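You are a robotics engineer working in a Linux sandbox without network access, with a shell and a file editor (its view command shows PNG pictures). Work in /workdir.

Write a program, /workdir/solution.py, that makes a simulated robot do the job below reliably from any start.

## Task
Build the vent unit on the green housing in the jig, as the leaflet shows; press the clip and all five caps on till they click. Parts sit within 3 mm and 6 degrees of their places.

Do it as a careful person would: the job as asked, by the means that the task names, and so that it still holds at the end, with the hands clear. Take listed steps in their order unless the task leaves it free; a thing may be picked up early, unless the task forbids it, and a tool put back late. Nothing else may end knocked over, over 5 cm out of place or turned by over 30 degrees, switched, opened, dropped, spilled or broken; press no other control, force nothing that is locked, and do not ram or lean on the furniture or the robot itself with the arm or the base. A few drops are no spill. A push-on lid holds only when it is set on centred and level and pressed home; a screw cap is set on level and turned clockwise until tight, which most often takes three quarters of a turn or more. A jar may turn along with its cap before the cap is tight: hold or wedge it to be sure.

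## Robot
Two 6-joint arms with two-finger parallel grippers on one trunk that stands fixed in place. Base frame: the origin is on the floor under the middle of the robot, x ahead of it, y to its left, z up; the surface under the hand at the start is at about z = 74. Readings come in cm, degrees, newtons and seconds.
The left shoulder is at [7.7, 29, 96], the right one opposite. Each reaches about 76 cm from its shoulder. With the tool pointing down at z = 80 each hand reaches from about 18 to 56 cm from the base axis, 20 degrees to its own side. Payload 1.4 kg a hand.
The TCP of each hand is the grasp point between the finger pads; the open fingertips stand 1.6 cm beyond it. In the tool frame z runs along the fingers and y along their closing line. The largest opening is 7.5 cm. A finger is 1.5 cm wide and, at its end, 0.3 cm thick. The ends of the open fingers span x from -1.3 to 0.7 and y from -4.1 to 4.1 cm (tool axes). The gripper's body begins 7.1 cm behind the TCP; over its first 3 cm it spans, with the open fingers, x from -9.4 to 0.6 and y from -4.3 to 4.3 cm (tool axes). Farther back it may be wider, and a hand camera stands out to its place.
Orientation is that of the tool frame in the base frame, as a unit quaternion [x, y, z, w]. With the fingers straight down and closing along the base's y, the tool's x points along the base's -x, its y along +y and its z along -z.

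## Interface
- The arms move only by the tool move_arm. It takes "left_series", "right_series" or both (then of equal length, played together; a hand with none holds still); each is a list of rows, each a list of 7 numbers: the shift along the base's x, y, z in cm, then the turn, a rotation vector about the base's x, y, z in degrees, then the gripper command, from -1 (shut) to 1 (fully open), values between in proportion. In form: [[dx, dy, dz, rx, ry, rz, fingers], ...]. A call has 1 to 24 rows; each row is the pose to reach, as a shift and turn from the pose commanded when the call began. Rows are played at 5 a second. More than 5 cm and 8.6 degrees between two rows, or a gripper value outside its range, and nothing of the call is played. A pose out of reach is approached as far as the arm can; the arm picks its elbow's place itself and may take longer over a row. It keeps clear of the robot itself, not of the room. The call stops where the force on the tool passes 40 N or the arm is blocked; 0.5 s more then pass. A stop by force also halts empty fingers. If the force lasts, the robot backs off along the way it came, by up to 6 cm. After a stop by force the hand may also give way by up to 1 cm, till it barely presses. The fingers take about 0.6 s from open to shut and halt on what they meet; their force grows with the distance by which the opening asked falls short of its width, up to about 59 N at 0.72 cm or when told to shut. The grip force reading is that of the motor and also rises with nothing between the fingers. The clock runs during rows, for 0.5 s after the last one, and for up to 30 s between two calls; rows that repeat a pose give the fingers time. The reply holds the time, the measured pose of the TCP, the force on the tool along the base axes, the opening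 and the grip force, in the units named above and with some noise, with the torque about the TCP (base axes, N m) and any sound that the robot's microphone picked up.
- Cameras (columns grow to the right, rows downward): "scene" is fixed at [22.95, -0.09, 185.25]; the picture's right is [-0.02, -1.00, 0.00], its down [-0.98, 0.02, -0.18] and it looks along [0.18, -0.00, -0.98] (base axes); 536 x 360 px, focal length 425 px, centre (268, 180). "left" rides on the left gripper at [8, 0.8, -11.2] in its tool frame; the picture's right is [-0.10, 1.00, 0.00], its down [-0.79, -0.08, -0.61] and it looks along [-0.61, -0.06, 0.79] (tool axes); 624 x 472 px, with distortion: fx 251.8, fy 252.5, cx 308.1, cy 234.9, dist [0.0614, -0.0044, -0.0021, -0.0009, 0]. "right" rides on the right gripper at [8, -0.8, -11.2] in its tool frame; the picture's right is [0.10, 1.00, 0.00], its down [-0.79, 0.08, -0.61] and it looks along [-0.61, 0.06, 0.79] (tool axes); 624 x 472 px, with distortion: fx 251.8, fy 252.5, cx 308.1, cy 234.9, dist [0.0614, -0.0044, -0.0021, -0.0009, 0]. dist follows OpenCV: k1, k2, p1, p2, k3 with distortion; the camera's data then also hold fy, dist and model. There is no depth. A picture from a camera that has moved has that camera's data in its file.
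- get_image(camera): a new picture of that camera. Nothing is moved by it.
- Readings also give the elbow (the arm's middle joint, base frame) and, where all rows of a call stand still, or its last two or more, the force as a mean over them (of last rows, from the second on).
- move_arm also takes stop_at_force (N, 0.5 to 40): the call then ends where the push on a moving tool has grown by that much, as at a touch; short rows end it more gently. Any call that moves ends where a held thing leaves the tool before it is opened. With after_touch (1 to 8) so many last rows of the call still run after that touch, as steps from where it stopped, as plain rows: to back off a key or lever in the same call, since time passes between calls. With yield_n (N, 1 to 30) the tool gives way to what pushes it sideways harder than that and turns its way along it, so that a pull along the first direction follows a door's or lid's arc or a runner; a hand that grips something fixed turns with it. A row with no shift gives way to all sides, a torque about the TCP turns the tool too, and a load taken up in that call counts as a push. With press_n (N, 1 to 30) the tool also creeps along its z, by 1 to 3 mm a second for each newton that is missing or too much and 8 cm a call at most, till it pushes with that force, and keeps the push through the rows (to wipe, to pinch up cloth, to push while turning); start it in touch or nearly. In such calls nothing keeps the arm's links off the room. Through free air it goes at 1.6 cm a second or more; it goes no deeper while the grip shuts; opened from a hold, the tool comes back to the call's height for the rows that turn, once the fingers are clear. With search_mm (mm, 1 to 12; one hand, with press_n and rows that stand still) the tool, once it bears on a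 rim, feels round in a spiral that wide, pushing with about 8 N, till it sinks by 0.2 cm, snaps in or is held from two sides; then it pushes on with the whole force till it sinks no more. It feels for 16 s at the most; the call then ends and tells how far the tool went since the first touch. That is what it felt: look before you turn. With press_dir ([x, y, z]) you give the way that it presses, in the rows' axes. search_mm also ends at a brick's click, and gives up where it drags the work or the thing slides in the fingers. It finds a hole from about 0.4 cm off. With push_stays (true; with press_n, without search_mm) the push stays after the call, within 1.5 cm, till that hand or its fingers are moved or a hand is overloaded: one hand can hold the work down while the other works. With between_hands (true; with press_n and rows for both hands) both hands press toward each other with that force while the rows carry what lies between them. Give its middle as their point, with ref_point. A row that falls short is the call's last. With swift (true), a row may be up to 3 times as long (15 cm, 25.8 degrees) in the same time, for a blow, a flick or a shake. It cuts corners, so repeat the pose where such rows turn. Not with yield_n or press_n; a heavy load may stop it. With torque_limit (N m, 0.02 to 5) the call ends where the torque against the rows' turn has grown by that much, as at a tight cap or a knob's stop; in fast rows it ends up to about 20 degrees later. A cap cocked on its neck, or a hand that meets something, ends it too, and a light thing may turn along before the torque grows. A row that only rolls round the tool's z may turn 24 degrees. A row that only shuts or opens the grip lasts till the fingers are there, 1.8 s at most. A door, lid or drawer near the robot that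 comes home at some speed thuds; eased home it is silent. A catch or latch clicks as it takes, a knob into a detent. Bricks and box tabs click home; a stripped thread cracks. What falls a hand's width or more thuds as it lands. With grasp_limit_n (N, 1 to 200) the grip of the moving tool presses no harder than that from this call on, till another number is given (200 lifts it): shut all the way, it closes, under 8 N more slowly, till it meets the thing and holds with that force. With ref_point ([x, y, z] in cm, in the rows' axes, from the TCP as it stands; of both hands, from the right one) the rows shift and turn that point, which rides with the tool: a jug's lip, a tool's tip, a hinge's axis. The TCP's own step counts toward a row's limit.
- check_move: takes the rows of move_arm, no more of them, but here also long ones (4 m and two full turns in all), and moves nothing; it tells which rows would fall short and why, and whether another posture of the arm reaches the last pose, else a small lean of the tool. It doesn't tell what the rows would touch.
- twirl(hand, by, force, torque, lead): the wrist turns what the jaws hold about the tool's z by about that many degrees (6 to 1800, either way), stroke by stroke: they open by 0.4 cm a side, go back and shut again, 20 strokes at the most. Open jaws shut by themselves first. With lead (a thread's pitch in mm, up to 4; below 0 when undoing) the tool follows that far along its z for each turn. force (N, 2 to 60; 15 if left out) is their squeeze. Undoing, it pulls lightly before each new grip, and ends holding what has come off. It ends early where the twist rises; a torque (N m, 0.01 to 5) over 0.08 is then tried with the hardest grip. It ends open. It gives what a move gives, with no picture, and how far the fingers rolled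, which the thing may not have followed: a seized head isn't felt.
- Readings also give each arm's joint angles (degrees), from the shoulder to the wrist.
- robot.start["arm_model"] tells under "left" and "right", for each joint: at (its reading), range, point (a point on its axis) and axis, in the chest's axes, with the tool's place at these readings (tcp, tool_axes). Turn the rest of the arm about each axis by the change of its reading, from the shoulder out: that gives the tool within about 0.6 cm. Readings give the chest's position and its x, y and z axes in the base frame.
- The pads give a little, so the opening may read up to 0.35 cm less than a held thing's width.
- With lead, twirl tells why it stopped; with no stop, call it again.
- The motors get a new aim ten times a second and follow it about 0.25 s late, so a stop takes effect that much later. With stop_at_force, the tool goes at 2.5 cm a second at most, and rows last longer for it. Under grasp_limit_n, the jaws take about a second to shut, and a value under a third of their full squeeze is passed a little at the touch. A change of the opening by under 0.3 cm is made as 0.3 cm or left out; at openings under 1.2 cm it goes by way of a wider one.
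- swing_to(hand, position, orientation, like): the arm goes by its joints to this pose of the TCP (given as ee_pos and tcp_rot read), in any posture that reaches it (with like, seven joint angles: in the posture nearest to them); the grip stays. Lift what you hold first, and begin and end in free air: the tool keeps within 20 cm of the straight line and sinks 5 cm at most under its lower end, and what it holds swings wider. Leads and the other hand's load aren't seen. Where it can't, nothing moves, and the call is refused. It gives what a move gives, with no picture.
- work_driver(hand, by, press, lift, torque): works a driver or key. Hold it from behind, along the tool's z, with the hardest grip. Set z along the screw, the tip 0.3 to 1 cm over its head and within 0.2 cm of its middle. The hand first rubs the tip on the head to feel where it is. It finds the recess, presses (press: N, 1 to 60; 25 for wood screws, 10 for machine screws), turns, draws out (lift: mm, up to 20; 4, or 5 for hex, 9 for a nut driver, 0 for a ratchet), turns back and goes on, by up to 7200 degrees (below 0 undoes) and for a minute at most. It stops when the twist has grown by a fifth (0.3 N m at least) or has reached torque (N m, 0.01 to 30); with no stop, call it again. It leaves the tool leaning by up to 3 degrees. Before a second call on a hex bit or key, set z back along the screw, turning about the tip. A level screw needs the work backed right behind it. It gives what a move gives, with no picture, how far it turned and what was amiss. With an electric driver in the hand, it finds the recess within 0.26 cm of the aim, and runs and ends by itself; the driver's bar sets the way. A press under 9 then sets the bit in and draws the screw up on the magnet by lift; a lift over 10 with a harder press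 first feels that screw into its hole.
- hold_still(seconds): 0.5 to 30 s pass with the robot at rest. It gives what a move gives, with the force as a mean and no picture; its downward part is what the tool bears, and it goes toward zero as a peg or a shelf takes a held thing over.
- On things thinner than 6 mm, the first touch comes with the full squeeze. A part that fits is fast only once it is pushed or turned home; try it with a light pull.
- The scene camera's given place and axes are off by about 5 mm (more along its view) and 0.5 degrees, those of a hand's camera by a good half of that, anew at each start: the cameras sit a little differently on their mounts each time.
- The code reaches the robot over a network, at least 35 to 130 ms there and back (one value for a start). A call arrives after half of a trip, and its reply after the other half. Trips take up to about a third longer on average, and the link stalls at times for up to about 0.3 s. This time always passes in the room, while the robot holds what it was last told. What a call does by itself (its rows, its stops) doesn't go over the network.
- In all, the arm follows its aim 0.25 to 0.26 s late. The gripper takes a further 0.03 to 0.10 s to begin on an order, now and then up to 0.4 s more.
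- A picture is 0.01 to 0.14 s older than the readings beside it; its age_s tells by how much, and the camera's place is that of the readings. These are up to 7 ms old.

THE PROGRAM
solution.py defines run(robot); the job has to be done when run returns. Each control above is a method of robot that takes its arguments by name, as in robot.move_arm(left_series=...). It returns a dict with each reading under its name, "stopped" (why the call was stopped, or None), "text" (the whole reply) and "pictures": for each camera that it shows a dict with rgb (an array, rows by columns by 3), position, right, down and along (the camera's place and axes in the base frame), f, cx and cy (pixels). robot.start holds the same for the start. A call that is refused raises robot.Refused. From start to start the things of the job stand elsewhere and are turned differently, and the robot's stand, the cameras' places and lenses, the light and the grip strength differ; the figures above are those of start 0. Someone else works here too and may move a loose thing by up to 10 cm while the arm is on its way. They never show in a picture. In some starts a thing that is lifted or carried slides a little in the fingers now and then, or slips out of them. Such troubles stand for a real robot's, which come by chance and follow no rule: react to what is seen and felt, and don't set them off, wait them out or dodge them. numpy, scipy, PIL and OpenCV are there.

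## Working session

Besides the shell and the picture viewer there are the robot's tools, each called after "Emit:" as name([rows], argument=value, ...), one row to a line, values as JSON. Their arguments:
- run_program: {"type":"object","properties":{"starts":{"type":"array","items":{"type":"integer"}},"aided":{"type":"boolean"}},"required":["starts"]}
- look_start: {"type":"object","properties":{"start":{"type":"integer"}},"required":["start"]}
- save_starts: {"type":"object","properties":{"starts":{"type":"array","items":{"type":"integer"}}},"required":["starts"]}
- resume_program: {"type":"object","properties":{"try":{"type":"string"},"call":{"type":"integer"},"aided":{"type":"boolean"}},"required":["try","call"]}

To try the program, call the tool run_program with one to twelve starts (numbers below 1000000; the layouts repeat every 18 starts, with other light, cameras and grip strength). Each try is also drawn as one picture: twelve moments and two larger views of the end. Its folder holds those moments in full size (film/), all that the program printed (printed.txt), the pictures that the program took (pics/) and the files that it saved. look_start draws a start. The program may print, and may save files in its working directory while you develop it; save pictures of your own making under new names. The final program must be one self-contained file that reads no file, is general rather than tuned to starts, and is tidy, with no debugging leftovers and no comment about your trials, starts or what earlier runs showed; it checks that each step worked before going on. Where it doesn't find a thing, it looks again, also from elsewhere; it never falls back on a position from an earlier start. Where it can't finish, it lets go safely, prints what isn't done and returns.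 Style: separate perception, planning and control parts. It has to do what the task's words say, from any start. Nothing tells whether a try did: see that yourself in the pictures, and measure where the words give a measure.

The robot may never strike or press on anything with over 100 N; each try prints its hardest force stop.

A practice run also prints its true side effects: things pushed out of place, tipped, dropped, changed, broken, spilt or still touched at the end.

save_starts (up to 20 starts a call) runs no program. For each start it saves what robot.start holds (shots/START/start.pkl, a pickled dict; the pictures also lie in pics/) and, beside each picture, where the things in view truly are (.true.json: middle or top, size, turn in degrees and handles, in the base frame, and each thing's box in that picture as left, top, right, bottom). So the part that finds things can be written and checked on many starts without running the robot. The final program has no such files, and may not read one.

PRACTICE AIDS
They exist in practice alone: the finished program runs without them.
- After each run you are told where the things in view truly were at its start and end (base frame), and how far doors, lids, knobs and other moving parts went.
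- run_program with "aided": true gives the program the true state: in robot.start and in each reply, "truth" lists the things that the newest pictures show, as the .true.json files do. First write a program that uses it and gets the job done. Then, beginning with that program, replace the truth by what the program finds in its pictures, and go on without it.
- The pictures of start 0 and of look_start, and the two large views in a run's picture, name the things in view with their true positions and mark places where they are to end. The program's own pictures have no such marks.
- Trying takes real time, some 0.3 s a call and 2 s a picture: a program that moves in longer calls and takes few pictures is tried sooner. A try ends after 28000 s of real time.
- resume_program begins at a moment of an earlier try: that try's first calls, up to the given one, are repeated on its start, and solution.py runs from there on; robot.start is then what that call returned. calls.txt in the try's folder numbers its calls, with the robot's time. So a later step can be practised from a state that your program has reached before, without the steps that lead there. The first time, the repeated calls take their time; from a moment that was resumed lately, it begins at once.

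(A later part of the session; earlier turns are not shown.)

```bash
cd /workdir && cat src/g_job.py; cat mk.py devlog.py x_job.py ed.py
```

```text
# ======================================================================================
# The job
# ======================================================================================

# Views of the jig for calibration: distance, lean and twist.
JIG_VIEWS = ((36, 10, 0), (28, 25, 30), (24, 0, -30), (21, 20, 0))
# Points that an arm looks at to find the parts: ahead of its foot, and toward the other arm.
TABLE_VIEWS = ((56, 18), (54, -8), (30, -10), (27, 20))
# How far an arm gives, unseen by its readings, at a light touch.
GIVE = 0.08


class Missed(Trouble):
    """A part wasn't where it was believed to be."""


class Dropped(Trouble):
    """A part has left the fingers."""


def holds(arm, kind):
    return -0.35 < arm.opening - kind.width < 0.2


class Job:
    """Finds the things, and fits the parts one after the other."""

    def __init__(self, robot):
        self.robot, self.bench = robot, Bench()
        self.arms = [Arm(robot, side) for side in ("left", "right")]
        scene = Picture(robot.start["pictures"]["scene"])
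        jig = guess_jig(View(scene, scene.given, []),
                        [View(arm.first_picture, arm.first_picture.given, arm.hand()) for arm in self.arms])
        for arm in self.arms:
            arm.calibration = Calibration(arm.chain, inverse(jig), arm.mount)
        self.active = None

    # ---- Getting about

    def beside(self, arm, ahead, inward, height=0.0):
        """A point given from an arm's foot: ahead, and toward the other arm."""
        foot = arm.chain.points[0]
        point = apply(arm.calibration.base, [foot[0] + ahead, foot[1] - np.sign(foot[1]) * inward, foot[2]])
        return np.r_[point[:2], height]

    def park(self, arm):
        place = self.beside(arm, 22, -6, 24)
        tool = pose(place, hand_axes(heading_of(place - arm.foot()), 0))
        arm.travel(Obstacles(self.bench), arm.solve(tool, margin=MARGIN)[0])

    def send(self, arm, joints, without=None):
        """Takes an arm somewhere, once the other is out of its way."""
        for other in self.arms:
            if other is not arm and self.active is not arm:
                self.park(other)
        self.active = arm
        arm.travel(Obstacles(self.bench, without), joints)

    def view_of(self, arm, point, distance, lean, twist=0.0):
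        joints = plan_view(arm, Obstacles(self.bench), point, distance, lean, twist)
        if joints is None:
            return None
        self.send(arm, joints)
        return arm.look()

    # ---- Finding the things

    def anchor(self, arm, view, doubt):
        """Corrects a view's camera, and the arm's calibration, by the jig in it.  Tells whether that worked."""
        fit = find_camera(view, self.bench, doubt)
        if fit.support < 0.5 or len(fit.edges.points) < 60:
            return False
        view.camera = fit.pose
        arm.learn(fit.pose, fit.information)
        return True

    def calibrate(self, arm):
        views = []
        for distance, lean, twist in JIG_VIEWS * 2:
            view = self.view_of(arm, 2 * UP, distance, lean, twist)
            if view is None:
                continue
            if self.anchor(arm, view, 5 if views else 10):
                views.append(view)
            elif not views:
                place, score = match_marks(view, JIG_MARKS, 90)
                if score > 0.35:
                    arm.calibration.base = inverse(place) @ arm.calibration.base
            if len(views) == len(JIG_VIEWS):
                return views
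        raise Trouble("the %s hand's camera can't make out the jig" % arm.side)

    def take_stock(self, views):
        """Adds to the bench what these views show of the things that are lacking."""
        bench = self.bench
        if bench.rack is None:
            found = [rack for rack in (find_rack(view, bench) for view in views) if rack]
            bench.rack = max(found, key=lambda rack: rack[1])[0] if found else None
        sightings = [part for kind in bench.missing() for view in views for part in find_parts(view, kind, bench)]
        bench.loose += merge_sightings(sightings, bench.loose + bench.fitted)

    def table_views(self, arms=None):
        views = [self.view_of(arm, self.beside(arm, ahead, inward), 38, 25 if ahead > 40 else 0)
                 for arm in arms or self.arms for ahead, inward in TABLE_VIEWS]
        return [view for view in views if view is not None]

    def survey(self):
        views = [view for arm in self.arms[::-1] for view in self.calibrate(arm) + self.table_views([arm])]
        self.bench.walls, self.bench.off_table = find_walls(views), find_off_table(views)
        self.take_stock(views)

    def look_for(self, part):
        """Looks for a part that isn't where it was believed to be: there first, then all over the table."""
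        self.bench.loose.remove(part)
        for distance, lean in ((30, 0), (40, 15)):
            view = self.view_of(self.active, part.pose[:3, 3], distance, lean)
            self.take_stock([view] if view else [])
            if part.kind not in self.bench.missing():
                return
        self.take_stock(self.table_views())

    # ---- Taking a part

    def measure(self, arm, part, spread, height_spread, reach):
        """Refines the pose of a loose part from a new picture."""
        prior = information_of(spread, spread, height_spread, 0.3, 0.3, 3)
        fit = arm.look().fit(part.kind.shape, part.pose, prior, self.bench.things(part), reach)
        note('  measure %.2f' % fit.support, (fit.pose - part.pose)[:3, 3])  #dev
        if fit.support < 0.5:
            raise Missed("the %s isn't where it was" % part.kind.name)
        part.pose = flat_pose(fit.pose[:3, 3], yaw_of(fit.pose if part.kind.period else part.pose))

    def feel_table(self, arm, part, grasp):
        """Touches the table with the fingers on both sides of a part, to learn how high the hand truly is."""
        touched = not arm.lower(shifted(part.pose @ grasp, -(part.kind.tips + 1.5) * UP), TIP * UP, 0.4)
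        height = lowest_point(arm.tool(), arm.opening) + GIVE
        note('  table', touched, height)  #dev
        if not touched or abs(height) > 0.9:
            raise Missed("the fingers didn't come down beside the %s" % part.kind.name)
        sight = part.pose[:3, 3] - arm.camera_at(arm.joints)[:3, 3]
        part.pose = shifted(part.pose, sight * (height - part.pose[2, 3]) / sight[2])

    def take(self, arm, part, grasp):
        kind = part.kind
        arm.ask_opening(open_for(kind)[0])
        self.send(arm, arm.solve(shifted(part.pose @ grasp, 6 * UP), margin=MARGIN)[0])
        self.measure(arm, part, 0.8, 0.25, 16)
        arm.move_to(shifted(part.pose @ grasp, (1.6 - kind.tips if kind.small else 0.7) * UP), 0.5)
        if kind.small:
            self.feel_table(arm, part, grasp)
            arm.move_to(shifted(part.pose @ grasp, 0.1 * UP))
        self.measure(arm, part, 0.3, 0.02 if kind.small else 0.15, 8)
        arm.lower(part.pose @ grasp, TIP * UP, 0.3, 0.15)
        error = (arm.tool() - part.pose @ grasp)[:3, 3]  #dev
        before = arm.joints
        arm.set_opening(0, grasp_limit_n=kind.squeeze)
        held = inverse(arm.tool_at((before + arm.joints) / 2)) @ part.pose
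        note('  take', arm.side, 'lean %.0f' % (180 - tilt_of(grasp)), 'err', error, (arm.tool() - part.pose @ grasp)[:3, 3], 'open', arm.opening)  #dev
        if not holds(arm, kind):
            arm.set_opening(open_for(kind)[0])
            raise Missed("the fingers have missed the %s" % kind.name)
        axis = apply(held, (kind.tips + 0.4) * UP)
        self.bench.loose.remove(part)
        arm.load = Load(kind, shifted(held, [0, -axis[1], 0]))

    def let_go(self, arm):
        """Opens the fingers and lifts them off the part."""
        arm.relax()
        arm.set_opening(open_for(arm.load.kind)[1])
        arm.load = None
        arm.move_to(shifted(arm.tool(), 4 * UP))

    def set_down(self, arm, place):
        load = arm.load
        self.send(arm, arm.solve(shifted(place @ inverse(load.pose), 2.0 * UP), margin=1)[0])
        arm.lower(shifted(place @ inverse(load.pose), -1.2 * UP), load.pose[:3, 3], 0.4)
        self.bench.loose.append(Part(load.kind, level(arm.tool() @ load.pose, 0)))
        self.let_go(arm)

    # ---- Fitting a part

    def sight(self, arm):
        """Finds the unit and the held part in one picture."""
        if not holds(arm, arm.load.kind):
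            raise Dropped("the %s has slipped out of the fingers" % arm.load.kind.name)
        view = arm.look()
        before = arm.tool() @ arm.load.pose  #dev
        fit = find_load(view, arm.mount, arm.load, self.bench)
        if fit.support > 0.4:
            arm.load.move_hinge(fit.pose)
            view = View(view.picture, view.camera, arm.hand())
        middle = arm.tool() @ arm.load.pose  #dev
        ok = self.anchor(arm, view, 1)
        note('  load %.2f' % fit.support, len(fit.edges.points), arm.load.slip, 'moved', (middle - before)[:3, 3], 'anchor', ok, (arm.tool() @ arm.load.pose - middle)[:3, 3])  #dev

    def correct_by_touch(self, arm, height):
        """The held part rests on something this high.  That tells how far it is along the camera's line of sight."""
        self.sight(arm)
        tool, load = arm.tool(), arm.load
        sight = (tool @ (load.pose - arm.mount))[:3, 3]
        error = height - (tool @ load.pose)[2, 3]
        note('  touch error', error)  #dev
        if abs(error) < 0.5:
            load.taken = shifted(load.pose, tool[:3, :3].T @ sight * error / sight[2])
            load.move_hinge(load.hinge)

    def insert(self, arm, seat, place):
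        """One go at putting the held part on its seat.  Tells whether it has got there."""
        load, bottom = arm.load, place[2, 3]
        beyond = 0.6 if bottom == seat.pose[2, 3] else 0.0

        def at(height):
            return place @ pose((height - bottom) * UP) @ inverse(load.pose)

        def lower(height, step, **how):
            return arm.lower(at(height), load.pose[:3, 3], step, **how)

        def depth():
            return seat.entry - (arm.tool() @ load.pose)[2, 3]

        def where():  #dev
            P = arm.tool() @ load.pose  #dev
            return np.r_[(P - place)[:2, 3], P[2, 3], turn_of(P @ inverse(place))]  #dev

        arm.move_to(at(seat.entry + 2.0))
        lower(seat.entry + 0.7, 0.45)
        self.sight(arm)
        free = lower(seat.entry + 0.25, 0.15, tolerance=0.06, patience=0.45)
        note('  gate', free, where())  #dev
        for radius in (0, 0.4, 0.55):
            if radius:
                arm.stir(at(bottom), load.pose[:3, 3], radius, 1.5 * bool(load.kind.period))
                note('  stir', where())  #dev
            if depth() > 0.5 or lower(seat.entry - 0.6, 0.3, steering=0, patience=0.45):
                lower(bottom - beyond, 0.5, steering=0)
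            note('  down', where(), arm.drag)  #dev
            if load.kind.clicks and not arm.clicked and (radius or depth() > 0.5):
                arm.press(30)
                note('  press', arm.clicked, where(), arm.opening)  #dev
            if arm.clicked if load.kind.clicks else depth() > seat.entry - bottom - 0.35:
                return True
        self.correct_by_touch(arm, seat.entry)
        return False

    def put(self, arm, seat, place):
        above = place @ pose((seat.entry + 2.0 - place[2, 3]) * UP)
        self.send(arm, arm.solve(above @ inverse(arm.load.pose), margin=1)[0])
        self.sight(arm)
        arm.clicked = False
        if not any(self.insert(arm, seat, place) for _ in range(3)):
            raise Trouble("the %s won't go on" % seat.kind.name)
        self.sight(arm)  #dev
        note('  seated: in-hand error', (arm.tool() @ arm.load.pose - place)[:3, 3], 'camera at', (arm.camera_at(arm.joints) - place)[:3, 3])  #dev
        self.let_go(arm)
        self.bench.fitted.append(Part(seat.kind, seat.pose))
        view = arm.look()
        self.anchor(arm, view, 1)
        fit = view.fit(seat.kind.shape, seat.pose, information_of(0.1, 0.1, 0.5, 3, 3, 1), self.bench.things(self.bench.fitted[-1]), 8)
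        note('  fitted %.2f' % fit.support, step_between(seat.pose, fit.pose))  #dev

    def fill(self, seat):
        for _ in range(6):
            if not self.bench.loose_of(seat.kind):
                raise Trouble("no %s is to be found" % seat.kind.name)
            transfer = plan_transfer(self.arms, self.bench, seat)
            if transfer is None:
                raise Trouble("no arm reaches the %s and its place" % seat.kind.name)
            note(seat.kind.name, 'cost %.1f' % transfer.cost, transfer.part.pose[:2, 3], '->', transfer.place[:3, 3])  #dev
            try:
                self.take(transfer.arm, transfer.part, transfer.grasp)
            except Missed as why:
                note('  MISSED', why)  #dev
                self.look_for(transfer.part)
                continue
            if transfer.seat:
                return self.put(transfer.arm, seat, transfer.place)
            self.set_down(transfer.arm, transfer.place)
        raise Trouble("the %s can't be taken" % seat.kind.name)
"""mk.py [RUN SEAT [LAST]] : dev build, optionally resuming"""
import sys,build,pickle,glob,base64,zlib
build.lib(); state='';last=99
if len(sys.argv)>2:
    run=sorted(glob.glob(f'/workdir/runs/{sys.argv[1]}*'))[0]; S=pickle.load(open(run+'/log.pkl','rb'))['states'][int(sys.argv[2])]
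    state=base64.b64encode(zlib.compress(pickle.dumps(S))).decode(); print('resume',run.split('/')[-1],'call',S['call'])
    if len(sys.argv)>3: last=int(sys.argv[3])
elif len(sys.argv)==2: last=int(sys.argv[1])
open('solution.py','w').write(build.text()+'\n\n'+open('devlog.py').read()+f'\nSTATE={state!r}\nLAST={last}\n'+open('x_job.py').read())
import pickle, time, base64, zlib, traceback, os
np.set_printoptions(precision=2, suppress=True, linewidth=170)
DEV = dict(views=[], moves=[], fits=[], notes=[], states={}, n=0, calls=0, t=0)
def note(*a):
    t=' '.join(('%.2f'%x if isinstance(x,float) else str(x)) for x in a); DEV['notes'].append('[c%d p%d t%.0f] '%(DEV['calls'],DEV['n'],DEV['t'])+t)
class Proxy:
    def __init__(s, robot): s._r = robot; s.start = robot.start; s.Refused = robot.Refused
    def __getattr__(s, name):
        f = getattr(s._r, name)
        def call(**k):
            DEV['calls'] += 1
            try: r = f(**k)
            except s.Refused as e: note('REFUSED', name, e); raise
            DEV['t'] = r.get('t', DEV['t'])
            if 'truth' in r and r['truth']: DEV['truth'] = r['truth']
            if name != 'get_image':
                extra = [l for l in r['text'].split('\n') if not l.startswith(('t:','left_','right_','chest','left joints','right joints')) and 'stops so far' not in l]
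                if extra: note('    reply', name, ' | '.join(extra)[:330])
            return r
        return call
_look = Arm.look
def look(self):
    v = _look(self); DEV['n'] += 1; v.picture.n = DEV['n']
    DEV['views'].append(dict(n=DEV['n'], side=self.side, png=cv2.imencode('.png', v.picture.rgb.astype(np.uint8))[1], lens=v.picture.lens.__dict__, given=v.picture.given,
        camera=v.camera, anchored=v.camera, joints=self.joints, opening=self.opening, mount=self.mount, load=self.load and (self.load.kind.name, self.load.pose), taken=self.load and self.load.taken, call=DEV['calls'], bench=bench_state(), truth=DEV.get('truth')))
    return v
Arm.look = look
_learn = Arm.learn
def learn(self, camera, information):
    _learn(self, camera, information); DEV['views'][-1]['anchored'] = camera
Arm.learn = learn
def bench_state():
    b = DEV['job'].bench
    return dict(loose=[(p.kind.name,p.pose) for p in b.loose], fitted=[(p.kind.name,p.pose) for p in b.fitted], rack=b.rack)
_play = Arm.play
def play(self, rows, **o):
    before = self.joints, self.aim; r = _play(self, rows, **o)
    DEV['moves'].append(dict(call=DEV['calls'], side=self.side, rows=np.array(rows), before=before, joints=self.joints, options=o, grip=self.grip, tool=self.tool(), reply={k:v for k,v in r.items() if k!='pictures'}))
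    return r
Arm.play = play
_fit = fit_edges
def fit_edges(picture, pivot, things, others, prior, reach, start=np.zeros(6)):
    f = _fit(picture, pivot, things, others, prior, reach, start); e = f.edges
    if hasattr(picture,'n'):
        name = 'jig' if things[0][0] is JIG else ([k.name for k in KINDS if k.shape is things[0][0]]+['other'])[0]
        DEV['fits'].append(dict(n=picture.n, name=name, support=f.support, step=step_between(pivot,f.pose), uv=picture.lens.project(e.points).astype(np.float32), w=e.weights.astype(np.float32), miss=e.misses(np.eye(4)).astype(np.float32) if len(e.points) else [], pose=f.pose))
    return f
_init = Job.__init__
def init(self, robot):
    DEV['job'] = self; _init(self, robot)
Job.__init__ = init
_fill = Job.fill
def fill(self, seat):
    k = [s is seat for s in SEATS].index(True); plain = lambda o, *no: {a: (list(b) if isinstance(b, list) else b) for a, b in o.__dict__.items() if a not in no}
    DEV['states'][k] = dict(call=DEV['calls'], seat=k, bench=bench_state(), rest=plain(self.bench, 'loose', 'fitted'), active=self.active.side,
        arms=[(plain(a, 'robot', 'chain', 'calibration', 'first_picture'), plain(a.chain), plain(a.calibration, 'chain')) for a in self.arms])
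    note('=== seat', k); return _fill(self, seat)
Job.fill = fill
def restored(robot, S):
    def make(cls, d): o = cls.__new__(cls); o.__dict__.update(d); return o
    KN = {k.name: k for k in KINDS}; job = make(Job, dict(robot=robot, bench=Bench(), arms=[])); job.bench.__dict__.update(S['rest']); DEV['job'] = job
    job.bench.loose, job.bench.fitted = ([Part(KN[n], T) for n, T in S['bench'][w]] for w in ('loose', 'fitted'))
    for a, c, k in S['arms']:
        arm = make(Arm, dict(dict(clicked=False, drag=.5), **a)); arm.robot = robot; arm.chain = make(Chain, c); arm.calibration = make(Calibration, k); arm.calibration.chain = arm.chain; job.arms.append(arm)
    job.active = [a for a in job.arms if a.side == S['active']][0]; DEV['calls'] = S['call']
    return job
def dump(robot):
    job = DEV['job']
    DEV['start'] = {k:v for k,v in robot.start.items() if k!='pictures'}
    DEV['cal'] = {a.side:(a.calibration.base,a.calibration.errors,a.mount) for a in job.arms}
    DEV['walls'] = job.bench.walls; DEV['off'] = job.bench.off_table; DEV['bench']=bench_state(); DEV.pop('job')
    pickle.dump(DEV, open('log.pkl','wb')); open('notes.txt','w').write('\n'.join(DEV['notes'])+'\n')
def run(robot):
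    robot=Proxy(robot)
    try:
        if STATE:
            S=pickle.loads(zlib.decompress(base64.b64decode(STATE))); job=restored(robot,S); first=S['seat']
        else:
            job=Job(robot); job.survey(); first=0
            note('missing',[k.name for k in job.bench.missing()])
        for seat in SEATS[first:LAST+1]: job.fill(seat)
        job.park(job.active)
    except Exception:
        traceback.print_exc(); note(traceback.format_exc())
    note('cpu %.0f'%time.process_time())
    dump(robot)
def sub(f,a,b):
    f='/workdir/'+f; s=open(f).read(); assert s.count(a)==1,(f,a,s.count(a)); open(f,'w').write(s.replace(a,b))
def cut(f,a,b,new):
    f='/workdir/'+f; s=open(f).read(); i=s.index(a); j=s.index(b,i) if b else len(s); open(f,'w').write(s[:i]+new+s[j:])
A,B,V,W,K,P,C,J=['src/'+n+'.py' for n in('a_geom','b_shapes','c_vision','c_wfind','d_kinematics','e_plan','f_control','g_job')]
```

```bash
cd /workdir && cat runs/019*/notes.txt | cut -c1-220; cat t25.py; cat build.py; ls runs; ls runs/019*
```

```text
[c258 p0 t0] === seat 5
[c258 p0 t0] filter cost 2.1 [ 9.23 28.53] -> [0.   6.3  1.18]
[c260 p1 t349]   measure 0.90 [-0.25  0.12  0.42]
[c262 p2 t352]   measure 0.98 [-0.16  0.04 -0.06]
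[c266 p2 t356]   take left lean 7 err [ 0.04 -0.04  0.  ] [-0.1   0.01 -0.2 ] open 0.40
[c268 p3 t360]   load 0.85 66 [ 0.05 -0.    0.1   0.23 -0.25  0.2 ] moved [0.06 0.01 0.1 ] anchor True [ 0.06 -0.11 -0.08]
[c274 p4 t365]   load 0.85 66 [ 0.04  0.    0.11  0.2  -0.22  0.28] moved [-0.01  0.    0.01] anchor True [-0.06 -0.06 -0.08]
[c278 p4 t369]   gate True [ 0.   -0.05  3.77  0.06 -0.12  0.03]
[c287 p4 t377]   down [-0.02 -0.01  1.04  0.06 -0.05  0.24] 0.31
[c288 p5 t377]   load 0.81 45 [ 0.02 -0.01  0.15  0.03  0.   -0.06] moved [-0.04 -0.01  0.03] anchor True [0.07 0.02 0.11]
[c288 p5 t377]   seated: in-hand error [ 0.01 -0.01  0.  ] camera at [-9.56  0.82 13.8 ]
[c292 p6 t382]   fitted 0.85 [ 0.    0.01  0.05 -0.36  0.26  0.06]
[c292 p6 t382] === seat 6
[c292 p6 t382] filter cost 3.2 [ 9.2  33.03] -> [-6.3   0.    1.18]
[c294 p7 t387]   measure 0.97 [-0.22  0.17  0.27]
[c296 p8 t389]   measure 0.86 [ 0.   -0.09  0.04]
[c298 p8 t392]   take left lean 7 err [-0.09  0.11  0.02] [-0.12  0.07  0.22] open 0.38
[c300 p9 t397]   load 0.99 61 [ 0.04 -0.   -0.08  0.03 -0.38  0.4 ] moved [ 0.   -0.06 -0.08] anchor True [0.09 0.15 0.  ]
[c306 p10 t402]   load 0.97 59 [ 0.04 -0.01 -0.07  0.1  -0.36  0.33] moved [0.   0.01 0.01] anchor True [-0.07 -0.02 -0.07]
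[c310 p10 t406]   gate True [-0.03 -0.03  3.83  0.1  -0.5   0.14]
[c319 p10 t414]   down [-0.04  0.06  1.02  0.16 -0.57  0.27] 0.30
[c320 p11 t414]   load 0.77 35 [-0.01 -0.01 -0.05 -0.08 -0.36  0.07] moved [-0.01  0.04  0.02] anchor True [0.04 0.03 0.1 ]
[c320 p11 t414]   seated: in-hand error [-0.    0.13 -0.03] camera at [ 0.65  9.66 14.27]
[c324 p12 t419]   fitted 0.85 [ 0.01 -0.   -0.05 -0.22  0.32  0.2 ]
[c324 p12 t419] === seat 7
[c324 p12 t419] rubber damper cost 4.2 [-12.69 -18.56] -> [ 5.6  -5.6   3.61]
[c326 p13 t424]   measure 0.99 [ 0.08 -0.26  0.06]
[c334 p13 t433]   table True 0.40
[c336 p14 t435]   measure 0.99 [ 0.02  0.05 -0.  ]
[c337 p14 t437]   take left lean 0 err [-0.05 -0.07  0.01] [-0.05 -0.01  0.14] open 1.66
[c339 p15 t442]   load 0.98 57 [ 0.03 -0.   -0.1  -0.02 -1.77 -0.  ] moved [ 0.04  0.03 -0.1 ] anchor True [-0.12  0.08 -0.03]
[c346 p16 t449]   load 0.91 60 [ 0.03 -0.   -0.1  -0.05 -1.53 -0.01] moved [ 0. -0. -0.] anchor True [-0.01  0.   -0.06]
[c351 p16 t454]   gate True [-0.08  0.03  6.21 -0.09  0.01  0.04]
[c355 p16 t457]   down [ 0.03  0.05  5.66 -0.16 -0.11 -0.03] 0.30
[c356 p16 t462]   stir [-0.08  0.08  5.06 -0.11 -0.21 -0.05]
[c362 p16 t468]   down [ 0.03 -0.03  3.49 -0.11 -0.22 -0.04] 0.52
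[c363 p17 t468]   load 0.59 46 [ 0.01  0.   -0.05 -0.12 -1.11 -0.01] moved [-0.02 -0.02  0.06] anchor True [0.03 0.01 0.15]
[c363 p17 t468]   seated: in-hand error [ 0.04 -0.03  0.09] camera at [-6.41 -4.26 13.81]
[c367 p18 t473]   fitted 0.92 [ 0.04 -0.05  0.13  0.36 -0.33 -0.  ]
[c367 p18 t473] === seat 8
[c367 p18 t473] rubber damper cost 4.3 [-15.57 -30.51] -> [5.6  5.6  4.11]
[c369 p19 t480]   measure 0.99 [-0.09 -0.39  0.09]
[c377 p19 t490]   table True 0.64
[c379 p20 t491]   measure 0.99 [-0.01 -0.05 -0.  ]
[c380 p20 t494]   take left lean 7 err [-0.09  0.07 -0.18] [ 0.11 -0.13  0.17] open 1.63
[c382 p21 t499]   load 0.89 60 [ 0.02  0.   -0.28  0.02  0.19 -0.  ] moved [ 0.01 -0.01 -0.28] anchor True [-0.08  0.05  0.01]
[c388 p22 t504]   load 0.98 56 [ 0.03  0.01 -0.28 -0.03  0.86  0.  ] moved [0.   0.01 0.  ] anchor True [-0.09 -0.06 -0.1 ]
[c392 p22 t508]   gate True [-0.08 -0.03  6.29  0.5   0.38  0.07]
[c396 p22 t511]   down [ 0.15 -0.08  5.91  0.45  0.09  0.18] 0.30
[c397 p22 t517]   stir [ 0.17 -0.08  5.94 -0.26 -0.79  0.11]
[c398 p22 t517]   down [ 0.18 -0.08  5.93 -0.25 -0.77  0.12] 0.30
[c399 p22 t523]   stir [ 0.17 -0.13  5.93 -0.52 -0.78  0.11]
[c400 p22 t524]   down [ 0.18 -0.07  5.88 -0.53 -0.75  0.23] 0.30
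[c401 p23 t524]   load 0.91 58 [ 0.02 -0.01 -0.27 -0.07  1.    0.01] moved [-0.02 -0.    0.01] anchor True [ 0.09 -0.01  0.16]
[c401 p23 t524]   touch error -0.06
[c407 p24 t530]   load 0.98 57 [ 0.04  0.   -0.04  0.02 -0.42  0.01] moved [ 0.03 -0.03 -0.04] anchor True [-0.01  0.01 -0.06]
[c412 p24 t534]   gate True [-0.01  0.02  6.2  -0.64 -0.19 -0.21]
[c418 p24 t539]   down [ 0.06  0.02  4.07 -0.68 -0.35 -0.19] 0.31
[c419 p25 t539]   load 0.91 45 [ 0.02 -0.01 -0.    0.03  0.9  -0.01] moved [-0.04  0.03  0.04] anchor True [ 0.    0.02 -0.04]
[c419 p25 t539]   seated: in-hand error [ 0.02  0.06 -0.05] camera at [-5.61  8.14 12.42]
[c423 p26 t544]   fitted 0.84 [ 0.02  0.02  0.04 -1.   -0.75 -0.  ]
[c423 p26 t544] === seat 9
[c423 p26 t544] rubber damper cost 4.6 [ -1.01 -32.97] -> [-5.6  -5.6   3.61]
[c426 p27 t552]   measure 0.99 [ 0.01 -0.16 -0.04]
[c434 p27 t561]   table True 0.11
[c436 p28 t563]   measure 0.99 [-0.1  -0.04 -0.  ]
[c437 p28 t566]   take right lean 14 err [ 0.07  0.04 -0.07] [ 0.07  0.07 -0.05] open 1.66
[c439 p29 t570]   load 0.77 55 [ 0.06 -0.01 -0.03  0.08  1.81  0.01] moved [-0.01  0.04 -0.03] anchor True [0.02 0.1  0.02]
[c446 p30 t577]   load 0.90 55 [ 0.06 -0.02 -0.04 -0.06  1.81  0.03] moved [ 0.01  0.01 -0.  ] anchor True [ 0.04 -0.06  0.01]
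[c452 p30 t582]   gate True [-0.05 -0.01  6.    0.06 -0.29  0.03]
[c455 p30 t585]   down [ 0.04 -0.06  5.94  0.09 -0.31 -0.06] 0.30
[c456 p30 t590]   stir [-0.04 -0.19  4.96 -0.54  0.23 -0.1 ]
[c462 p30 t596]   down [ 0.03 -0.09  3.69  0.09 -0.24 -0.1 ] 0.39
[c463 p31 t596]   load 0.68 46 [ 0.01 -0.01  0.05  0.02  0.17  0.02] moved [ 0.01 -0.03  0.08] anchor True [ 0.03 -0.06  0.08]
[c463 p31 t596]   seated: in-hand error [ 0.07 -0.18  0.25] camera at [  4.64 -10.01  10.83]
[c467 p32 t601]   fitted 0.91 [ 0.01  0.01  0.02 -0.64 -0.46  0.  ]
[c467 p32 t601] === seat 10
[c467 p32 t601] rubber damper cost 6.6 [ -3.13 -44.13] -> [-5.6   5.6   4.11]
[c469 p33 t607]   measure 0.99 [0.96 0.5  0.12]
[c477 p33 t617]   table True 0.41
[c479 p34 t619]   measure 0.99 [ 0.13  0.17 -0.  ]
[c481 p34 t622]   take right lean 32 err [-0.1  -0.1   0.04] [ 0.03 -0.04  0.03] open 1.62
[c484 p35 t629]   load 0.58 55 [ 0.02  0.   -0.    0.01 -0.97  0.  ] moved [ 0.02  0.03 -0.  ] anchor True [ 0.   -0.12 -0.03]
[c490 p36 t635]   load 0.59 59 [ 0.04 -0.01 -0.04 -0.22  1.44  0.  ] moved [-0.   -0.02 -0.04] anchor True [ 0.13 -0.01  0.04]
[c495 p36 t640]   gate True [ 0.05  0.04  6.21 -1.58  1.27 -0.14]
[c497 p36 t642]   down [ 0.08  0.05  6.18 -1.47  1.23 -0.19] 0.30
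[c498 p36 t647]   stir [ 0.31  0.26  6.21  0.9  -0.62 -0.2 ]
[c499 p36 t648]   down [ 0.31  0.26  6.17  0.87 -0.61 -0.2 ] 0.30
[c500 p36 t653]   stir [ 0.35  0.23  6.16  0.83 -0.59 -0.25]
[c501 p36 t654]   down [ 0.28  0.29  6.17  0.85 -0.63 -0.25] 0.30
[c502 p37 t654]   load 0.59 58 [ 0.03 -0.01 -0.02 -0.06  0.19 -0.01] moved [0.   0.01 0.02] anchor False [0. 0. 0.]
[c502 p37 t654]   touch error -0.19
[c508 p38 t660]   load 0.93 61 [ 0.02 -0.01 -0.01 -0.39 -0.02 -0.07] moved [ 0.02  0.   -0.01] anchor False [0. 0. 0.]
[c511 p38 t663]   gate True [ 0.02 -0.02  6.31 -0.17 -0.5   0.01]
[c521 p38 t671]   down [ 0.01  0.1   3.98 -0.12 -0.53  0.06] 0.45
[c522 p39 t671]   load 0.77 45 [-0.   -0.02 -0.   -0.19  0.32 -0.15] moved [-0.01 -0.02  0.01] anchor False [0. 0. 0.]
[c522 p39 t671]   seated: in-hand error [ 0.    0.08 -0.12] camera at [ -8.02 -11.02   7.4 ]
[c526 p40 t676]   fitted 0.76 [ 0.01 -0.01 -0.04 -0.08 -0.19  0.  ]
[c526 p40 t676] === seat 11
[c526 p40 t676] cover cost 1.5 [-7.68 28.35] -> [0.   0.   4.81]
[c529 p41 t685]   measure 1.00 [ 0.1  -0.15  0.11]
[c531 p42 t687]   measure 1.00 [ 0.08 -0.07  0.02]
[c535 p42 t692]   take left lean 0 err [-0.02 -0.05 -0.05] [-0.1 -0.1 -0.2] open 2.48
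[c537 p43 t696]   load 0.97 230 [ 0.07 -0.    0.08  0.33 -0.38 -0.01] moved [ 0.07 -0.02  0.08] anchor True [ 0.06 -0.04 -0.02]
[c543 p44 t701]   load 0.97 225 [ 0.07 -0.01  0.07  0.32 -0.36 -0.02] moved [-0. -0. -0.] anchor True [-0.03 -0.06  0.03]
[c546 p44 t704]   gate True [ 0.01 -0.05  6.22  0.3  -0.1  -0.28]
[c553 p44 t710]   down [-0.02 -0.03  4.8  -0.   -0.32 -0.28] 0.30
[c554 p45 t710]   load 0.93 197 [ 0.06 -0.    0.08  0.15 -0.21 -0.24] moved [-0.01  0.    0.01] anchor True [0.   0.09 0.09]
[c554 p45 t710]   seated: in-hand error [-0.03  0.06  0.08] camera at [-7.48  3.77 13.59]
[c558 p46 t715]   fitted 0.98 [-0.01  0.05  0.08 -0.36 -0.05 -0.43]
[c558 p46 t715] === seat 12
[c558 p46 t715] corner cap cost 2.2 [-12.61 -13.06] -> [ 5.6  -5.6   5.07]
[c560 p47 t719]   measure 0.99 [-0.1  -0.23 -0.05]
[c568 p47 t728]   table True 0.30
[c570 p48 t730]   measure 0.99 [ 0.11 -0.08 -0.  ]
[c573 p48 t734]   take left lean 7 err [-0.1   0.08  0.  ] [-0.04 -0.04  0.19] open 1.46
[c575 p49 t738]   load 0.89 29 [-0.01 -0.02 -0.14 -0.02 -0.31 -0.03] moved [-0.01 -0.02 -0.13] anchor True [-0.02 -0.07 -0.09]
[c581 p50 t743]   load 0.98 31 [-0.01 -0.01 -0.13 -0.   -0.33 -0.02] moved [0. 0. 0.] anchor True [ 0.05  0.04 -0.01]
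[c584 p50 t746]   gate True [ 0.03 -0.01  6.31 -0.02 -0.42 -0.04]
[c590 p50 t751]   down [ 0.16 -0.02  5.15 -0.18 -0.7  -0.01] 0.35
[c591 p50 t754]     reply move_arm heard: snap
[c592 p50 t755]   press True [ 0.21 -0.02  5.12 -0.42 -1.17  0.12] 1.48
[c593 p51 t755]   load 0.90 31 [-0.01 -0.01 -0.12 -0.   -0.1  -0.02] moved [-0.    0.    0.02] anchor False [0. 0. 0.]
[c593 p51 t755]   seated: in-hand error [ 0.21 -0.01  0.07] camera at [-7.92  5.47 12.68]
[c597 p52 t759]   fitted 0.90 [ 0.06  0.01  0.17 -0.39  0.01 -0.  ]
[c597 p52 t759] === seat 13
[c597 p52 t759] corner cap cost 2.2 [ 11.88 -37.21] -> [-12. -15.   0.]
[c600 p53 t769]   measure 0.91 [-0.12  0.2  -0.03]
[c608 p53 t778]   table True 0.29
[c610 p54 t780]   measure 0.64 [ 0.15  0.05 -0.  ]
[c615 p54 t785]   take right lean 14 err [ 0.09 -0.01  0.03] [-0.06 -0.05 -0.19] open 1.46
[c627 p54 t802] corner cap cost 2.0 [-11.94 -14.93] -> [5.6  5.6  5.07]
[c630 p55 t812]   measure 0.92 [ 0.09 -0.26 -0.03]
[c638 p55 t821]   table True 0.31
[c640 p56 t823]   measure 0.91 [ 0.05 -0.16 -0.  ]
[c644 p56 t827]   take left lean 0 err [ 0.04 -0.02  0.01] [ 0.14 -0.14  0.18] open 1.46
[c646 p57 t831]   load 0.78 31 [ 0.02 -0.01 -0.01 -0.04 -0.58  0.02] moved [ 0.02 -0.02 -0.01] anchor True [-0.02  0.03 -0.14]
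[c652 p58 t837]   load 0.80 33 [ 0.01 -0.   -0.01 -0.01 -0.49  0.01] moved [-0.    0.01 -0.  ] anchor True [ 0.02 -0.02  0.03]
[c657 p58 t841]   gate True [-0.07 -0.01  6.18 -0.05 -0.14 -0.1 ]
[c661 p58 t844]   down [ 0.17 -0.06  5.77 -0.14 -0.43 -0.04] 0.30
[c662 p58 t850]   stir [-0.01  0.01  5.24  0.05 -0.28 -0.05]
[c665 p58 t852]   down [ 0.11  0.02  5.09 -0.03 -0.52 -0.02] 0.30
[c666 p58 t856]     reply move_arm heard: snap
[c667 p58 t856]   press True [ 0.1   0.05  5.11 -0.07 -0.67  0.01] 1.46
[c668 p59 t856]   load 0.80 34 [ 0.02 -0.01  0.02 -0.03 -0.38  0.01] moved [-0.   -0.01  0.03] anchor True [ 0.01 -0.04 -0.07]
[c668 p59 t856]   seated: in-hand error [0.11 0.01 0.  ] camera at [-7.72  2.21 13.56]
[c672 p60 t861]   fitted 0.91 [ 0.06  0.    0.07 -0.99 -0.37  0.  ]
[c672 p60 t861] === seat 14
[c672 p60 t861] corner cap cost 2.8 [  6.49 -44.45] -> [-5.6  -5.6   5.07]
[c675 p61 t869]   measure 0.95 [ 0.2   0.38 -0.  ]
[c683 p61 t878]   table True 0.39
[c685 p62 t880]   measure 0.68 [ 0.09  0.03 -0.  ]
[c686 p62 t882]   take right lean 14 err [-0.05  0.02 -0.1 ] [-0.12 -0.02 -0.07] open 1.49
[c688 p63 t887]   load 0.57 31 [ 0.01 -0.01  0.01 -0.04 -0.27 -0.02] moved [0.01 0.   0.01] anchor True [ 0.01  0.04 -0.03]
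[c695 p64 t894]   load 0.60 32 [ 0.01  0.   -0.01  0.04  0.13  0.01] moved [-0.02  0.   -0.02] anchor True [ 0.08 -0.06 -0.05]
[c700 p64 t898]   gate True [ 0.04 -0.01  6.04 -0.29  0.05  0.05]
[c703 p64 t901]   down [ 0.04 -0.01  5.84 -0.31  0.07  0.06] 0.30
[c704 p64 t906]   stir [ 0.01 -0.06  5.32 -0.18 -0.11 -0.05]
[c707 p64 t909]   down [-0.03 -0.    5.24 -0.11 -0.18  0.04] 0.30
[c708 p64 t912]     reply move_arm heard: snap
[c709 p64 t913]   press True [ 0.04 -0.06  5.21  0.44 -0.65 -0.24] 1.49
[c710 p65 t913]   load 0.60 33 [ 0.02  0.01 -0.01  0.09 -0.28  0.01] moved [0.   0.02 0.  ] anchor True [-0.05  0.02  0.03]
[c710 p65 t913]   seated: in-hand error [-0.   -0.02  0.17] camera at [-4.67 -9.84 11.15]
[c714 p66 t918]   fitted 0.81 [ 0.01  0.04  0.1  -0.39 -0.71 -0.  ]
[c714 p66 t918] === seat 15
[c714 p66 t918] corner cap cost 5.9 [ 13.86 -50.96] -> [-5.6   5.6   5.07]
[c716 p67 t922]   measure 0.89 [0.29 0.25 0.08]
[c724 p67 t932]   table True 0.48
[c726 p68 t934]   measure 0.67 [ 0.26 -0.14  0.  ]
[c730 p68 t938]   take right lean 32 err [0.09 0.06 0.03] [ 0.08  0.06 -0.01] open 1.48
[c732 p69 t943]   load 0.77 39 [ 0.02 -0.02  0.02 -0.17 -0.09  0.04] moved [0.03 0.01 0.02] anchor True [ 0.02 -0.1   0.04]
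[c738 p70 t949]   load 0.79 39 [ 0.02 -0.02  0.02 -0.19 -0.12  0.04] moved [0. 0. 0.] anchor True [ 0.08  0.05 -0.05]
[c742 p70 t952]   gate True [ 0.05  0.02  6.13  0.39  0.1  -0.03]
[c744 p70 t954]   down [ 0.06  0.25  6.13  0.83 -0.14  0.08] 0.30
[c745 p70 t959]   stir [ 0.34  0.37  6.15  1.34 -0.58  0.05]
[c746 p70 t960]   down [ 0.3   0.43  6.11  1.4  -0.61  0.09] 0.30
[c748 p70 t964]   press False [ 1.58  3.29  3.1   7.51 -3.82  0.4 ] 1.48
[c749 p70 t969]   stir [ 0.76  2.04  4.22  4.69 -2.22  0.42]
[c750 p70 t970]   down [ 0.76  2.04  4.22  4.69 -2.22  0.42] 0.30
[c752 p70 t974]   press False [ 1.54  4.77  1.74 10.09 -4.97  1.15] 1.48
[c753 p71 t974]   load -0.00 5 [ 0.02 -0.02  0.02 -0.19 -0.12  0.04] moved [0. 0. 0.] anchor True [-0.08 -0.11  0.1 ]
[c753 p71 t974]   touch error 4.16
[c758 p72 t981]   load 0.83 31 [ 0.31 -0.02 -0.15 -0.08  1.65  0.04] moved [ 0.12  0.22 -0.17] anchor True [-0.08 -0.05  0.09]
[c762 p72 t984]   gate True [-0.    0.03  6.26 -1.52  1.45 -0.3 ]
[c767 p72 t989]   down [ 0.05  0.02  5.35 -1.15  1.26 -0.27] 0.42
[c768 p72 t992]     reply move_arm heard: snap
[c769 p72 t992]   press True [-0.1   0.1   5.29 -0.79  1.24 -0.16] 1.48
[c770 p73 t992]   load 0.56 39 [ 0.25 -0.03 -0.08 -0.38  3.78  0.11] moved [-0.04 -0.09  0.08] anchor True [ 0.21 -0.01 -0.15]
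[c770 p73 t992]   seated: in-hand error [0.07 0.   0.15] camera at [ -5.81 -12.04   7.63]
[c774 p74 t997]   fitted 0.59 [ 0.02 -0.01  0.21 -0.32 -0.03 -0.  ]
[c774 p74 t997] === seat 16
[c774 p74 t997] dust cap cost 2.5 [ -6.71 -27.78] -> [0.  0.  5.7]
[c777 p75 t1008]   measure 0.97 [ 0.2  -0.43  0.03]
[c784 p75 t1016]   table True 0.52
[c786 p76 t1018]   measure 0.72 [ 0.   -0.11 -0.01]
[c789 p76 t1022]   take left lean 14 err [ 0.11 -0.    0.06] [ 0.1  -0.04  0.09] open 3.26
[c791 p77 t1026]   load 0.86 73 [ 0.06 -0.01 -0.08 -0.39 -0.01  0.02] moved [ 0.05 -0.03 -0.08] anchor True [-0.01 -0.1  -0.  ]
[c797 p78 t1031]   load 0.83 77 [ 0.06 -0.01 -0.09 -0.41 -0.55  0.01] moved [ 0.01 -0.   -0.01] anchor True [-0.    0.    0.02]
[c799 p78 t1033]   gate True [ 0.01  0.04  7.19 -0.28 -0.69  0.03]
[c805 p78 t1038]     reply move_arm heard: snap
[c805 p78 t1038]   down [ 0.05 -0.1   5.8  -0.37 -0.76 -0.05] 0.30
[c806 p79 t1038]   load 0.76 77 [ 0.06 -0.01 -0.09 -0.42  0.06  0.02] moved [-0.01  0.    0.  ] anchor True [0.04 0.08 0.06]
[c806 p79 t1038]   seated: in-hand error [ 0.08 -0.02  0.16] camera at [-9.93  4.34 11.53]
[c810 p80 t1043]   fitted 0.95 [ 0.09  0.    0.15 -0.06  0.78 -0.  ]
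[c811 p80 t1047] cpu 34
from rv import *
X=[];Y=[]
for run in sys.argv[1:]:
    D=load(run); ch={s:Chain(D['start'],s) for s in('left','right')}
    for m in D['moves']:
        if m['options'] or m['reply']['stopped'] or len(m['rows'])>3: continue
        c=ch[m['side']]; T,p,a=(r[0] for r in c.links(m['joints'])); J=np.hstack([np.cross(a,T[:3,3]-p)/100,a])
        w=np.r_[m['reply'][m['side']+'_contact_force'],m['reply'][m['side']+'_moment']]
        X.append(m['rows'][-1]-m['joints']); Y.append(-J@w)
X=np.array(X);Y=np.array(Y);print(len(X))
for j in range(6):
    A=np.c_[X[:,j],np.ones(len(X))]; k=np.linalg.lstsq(A,Y[:,j],rcond=None)[0]; print(j,'Nm/deg',k.round(3).tolist(),'Nm/rad %.1f'%np.degrees(k[0]),'res %.2f'%np.std(A@k-Y[:,j]),'sd x %.2f'%X[:,j].std())
for j,lim in((0,.3),(1,1),(2,1),(3,1.2),(4,.6),(5,.6)):
    k=np.abs(X[:,j])>lim; print(j,k.sum(),np.percentile(np.degrees(Y[k,j]/X[k,j]),[10,30,50,70,90]) if k.any() else '')
for j in(1,2,3):
    o=np.argsort(-np.abs(X[:,j]))[:10]; print(j,X[o,j],Y[o,j])
import glob,sys
def text(): return ''.join(open(f).read() for f in sorted(glob.glob('/workdir/src/*.py')))
def lib(): open('/workdir/lib.py','w').write(text())
if __name__=='__main__':
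    lib()
    if len(sys.argv)>1:
        t=text().rstrip()+'\n'
        for f in sys.argv[1:]:
            if f!='final': t+='\n\n'+open(f).read()
        open('/workdir/solution.py','w').write(t)
002_start1
003_start0
004_start0
004_start1
005_start1
006_start0
007_start0
008_start0
009_start0
009_start6
010_start0
011_start0
012_start2
013_start0
014_start0
015_start2
016_start2
017_start2
018_start2
019_start2
calls.txt
film
film.png
log.pkl
notes.txt
pics
printed.txt
solution.py
```

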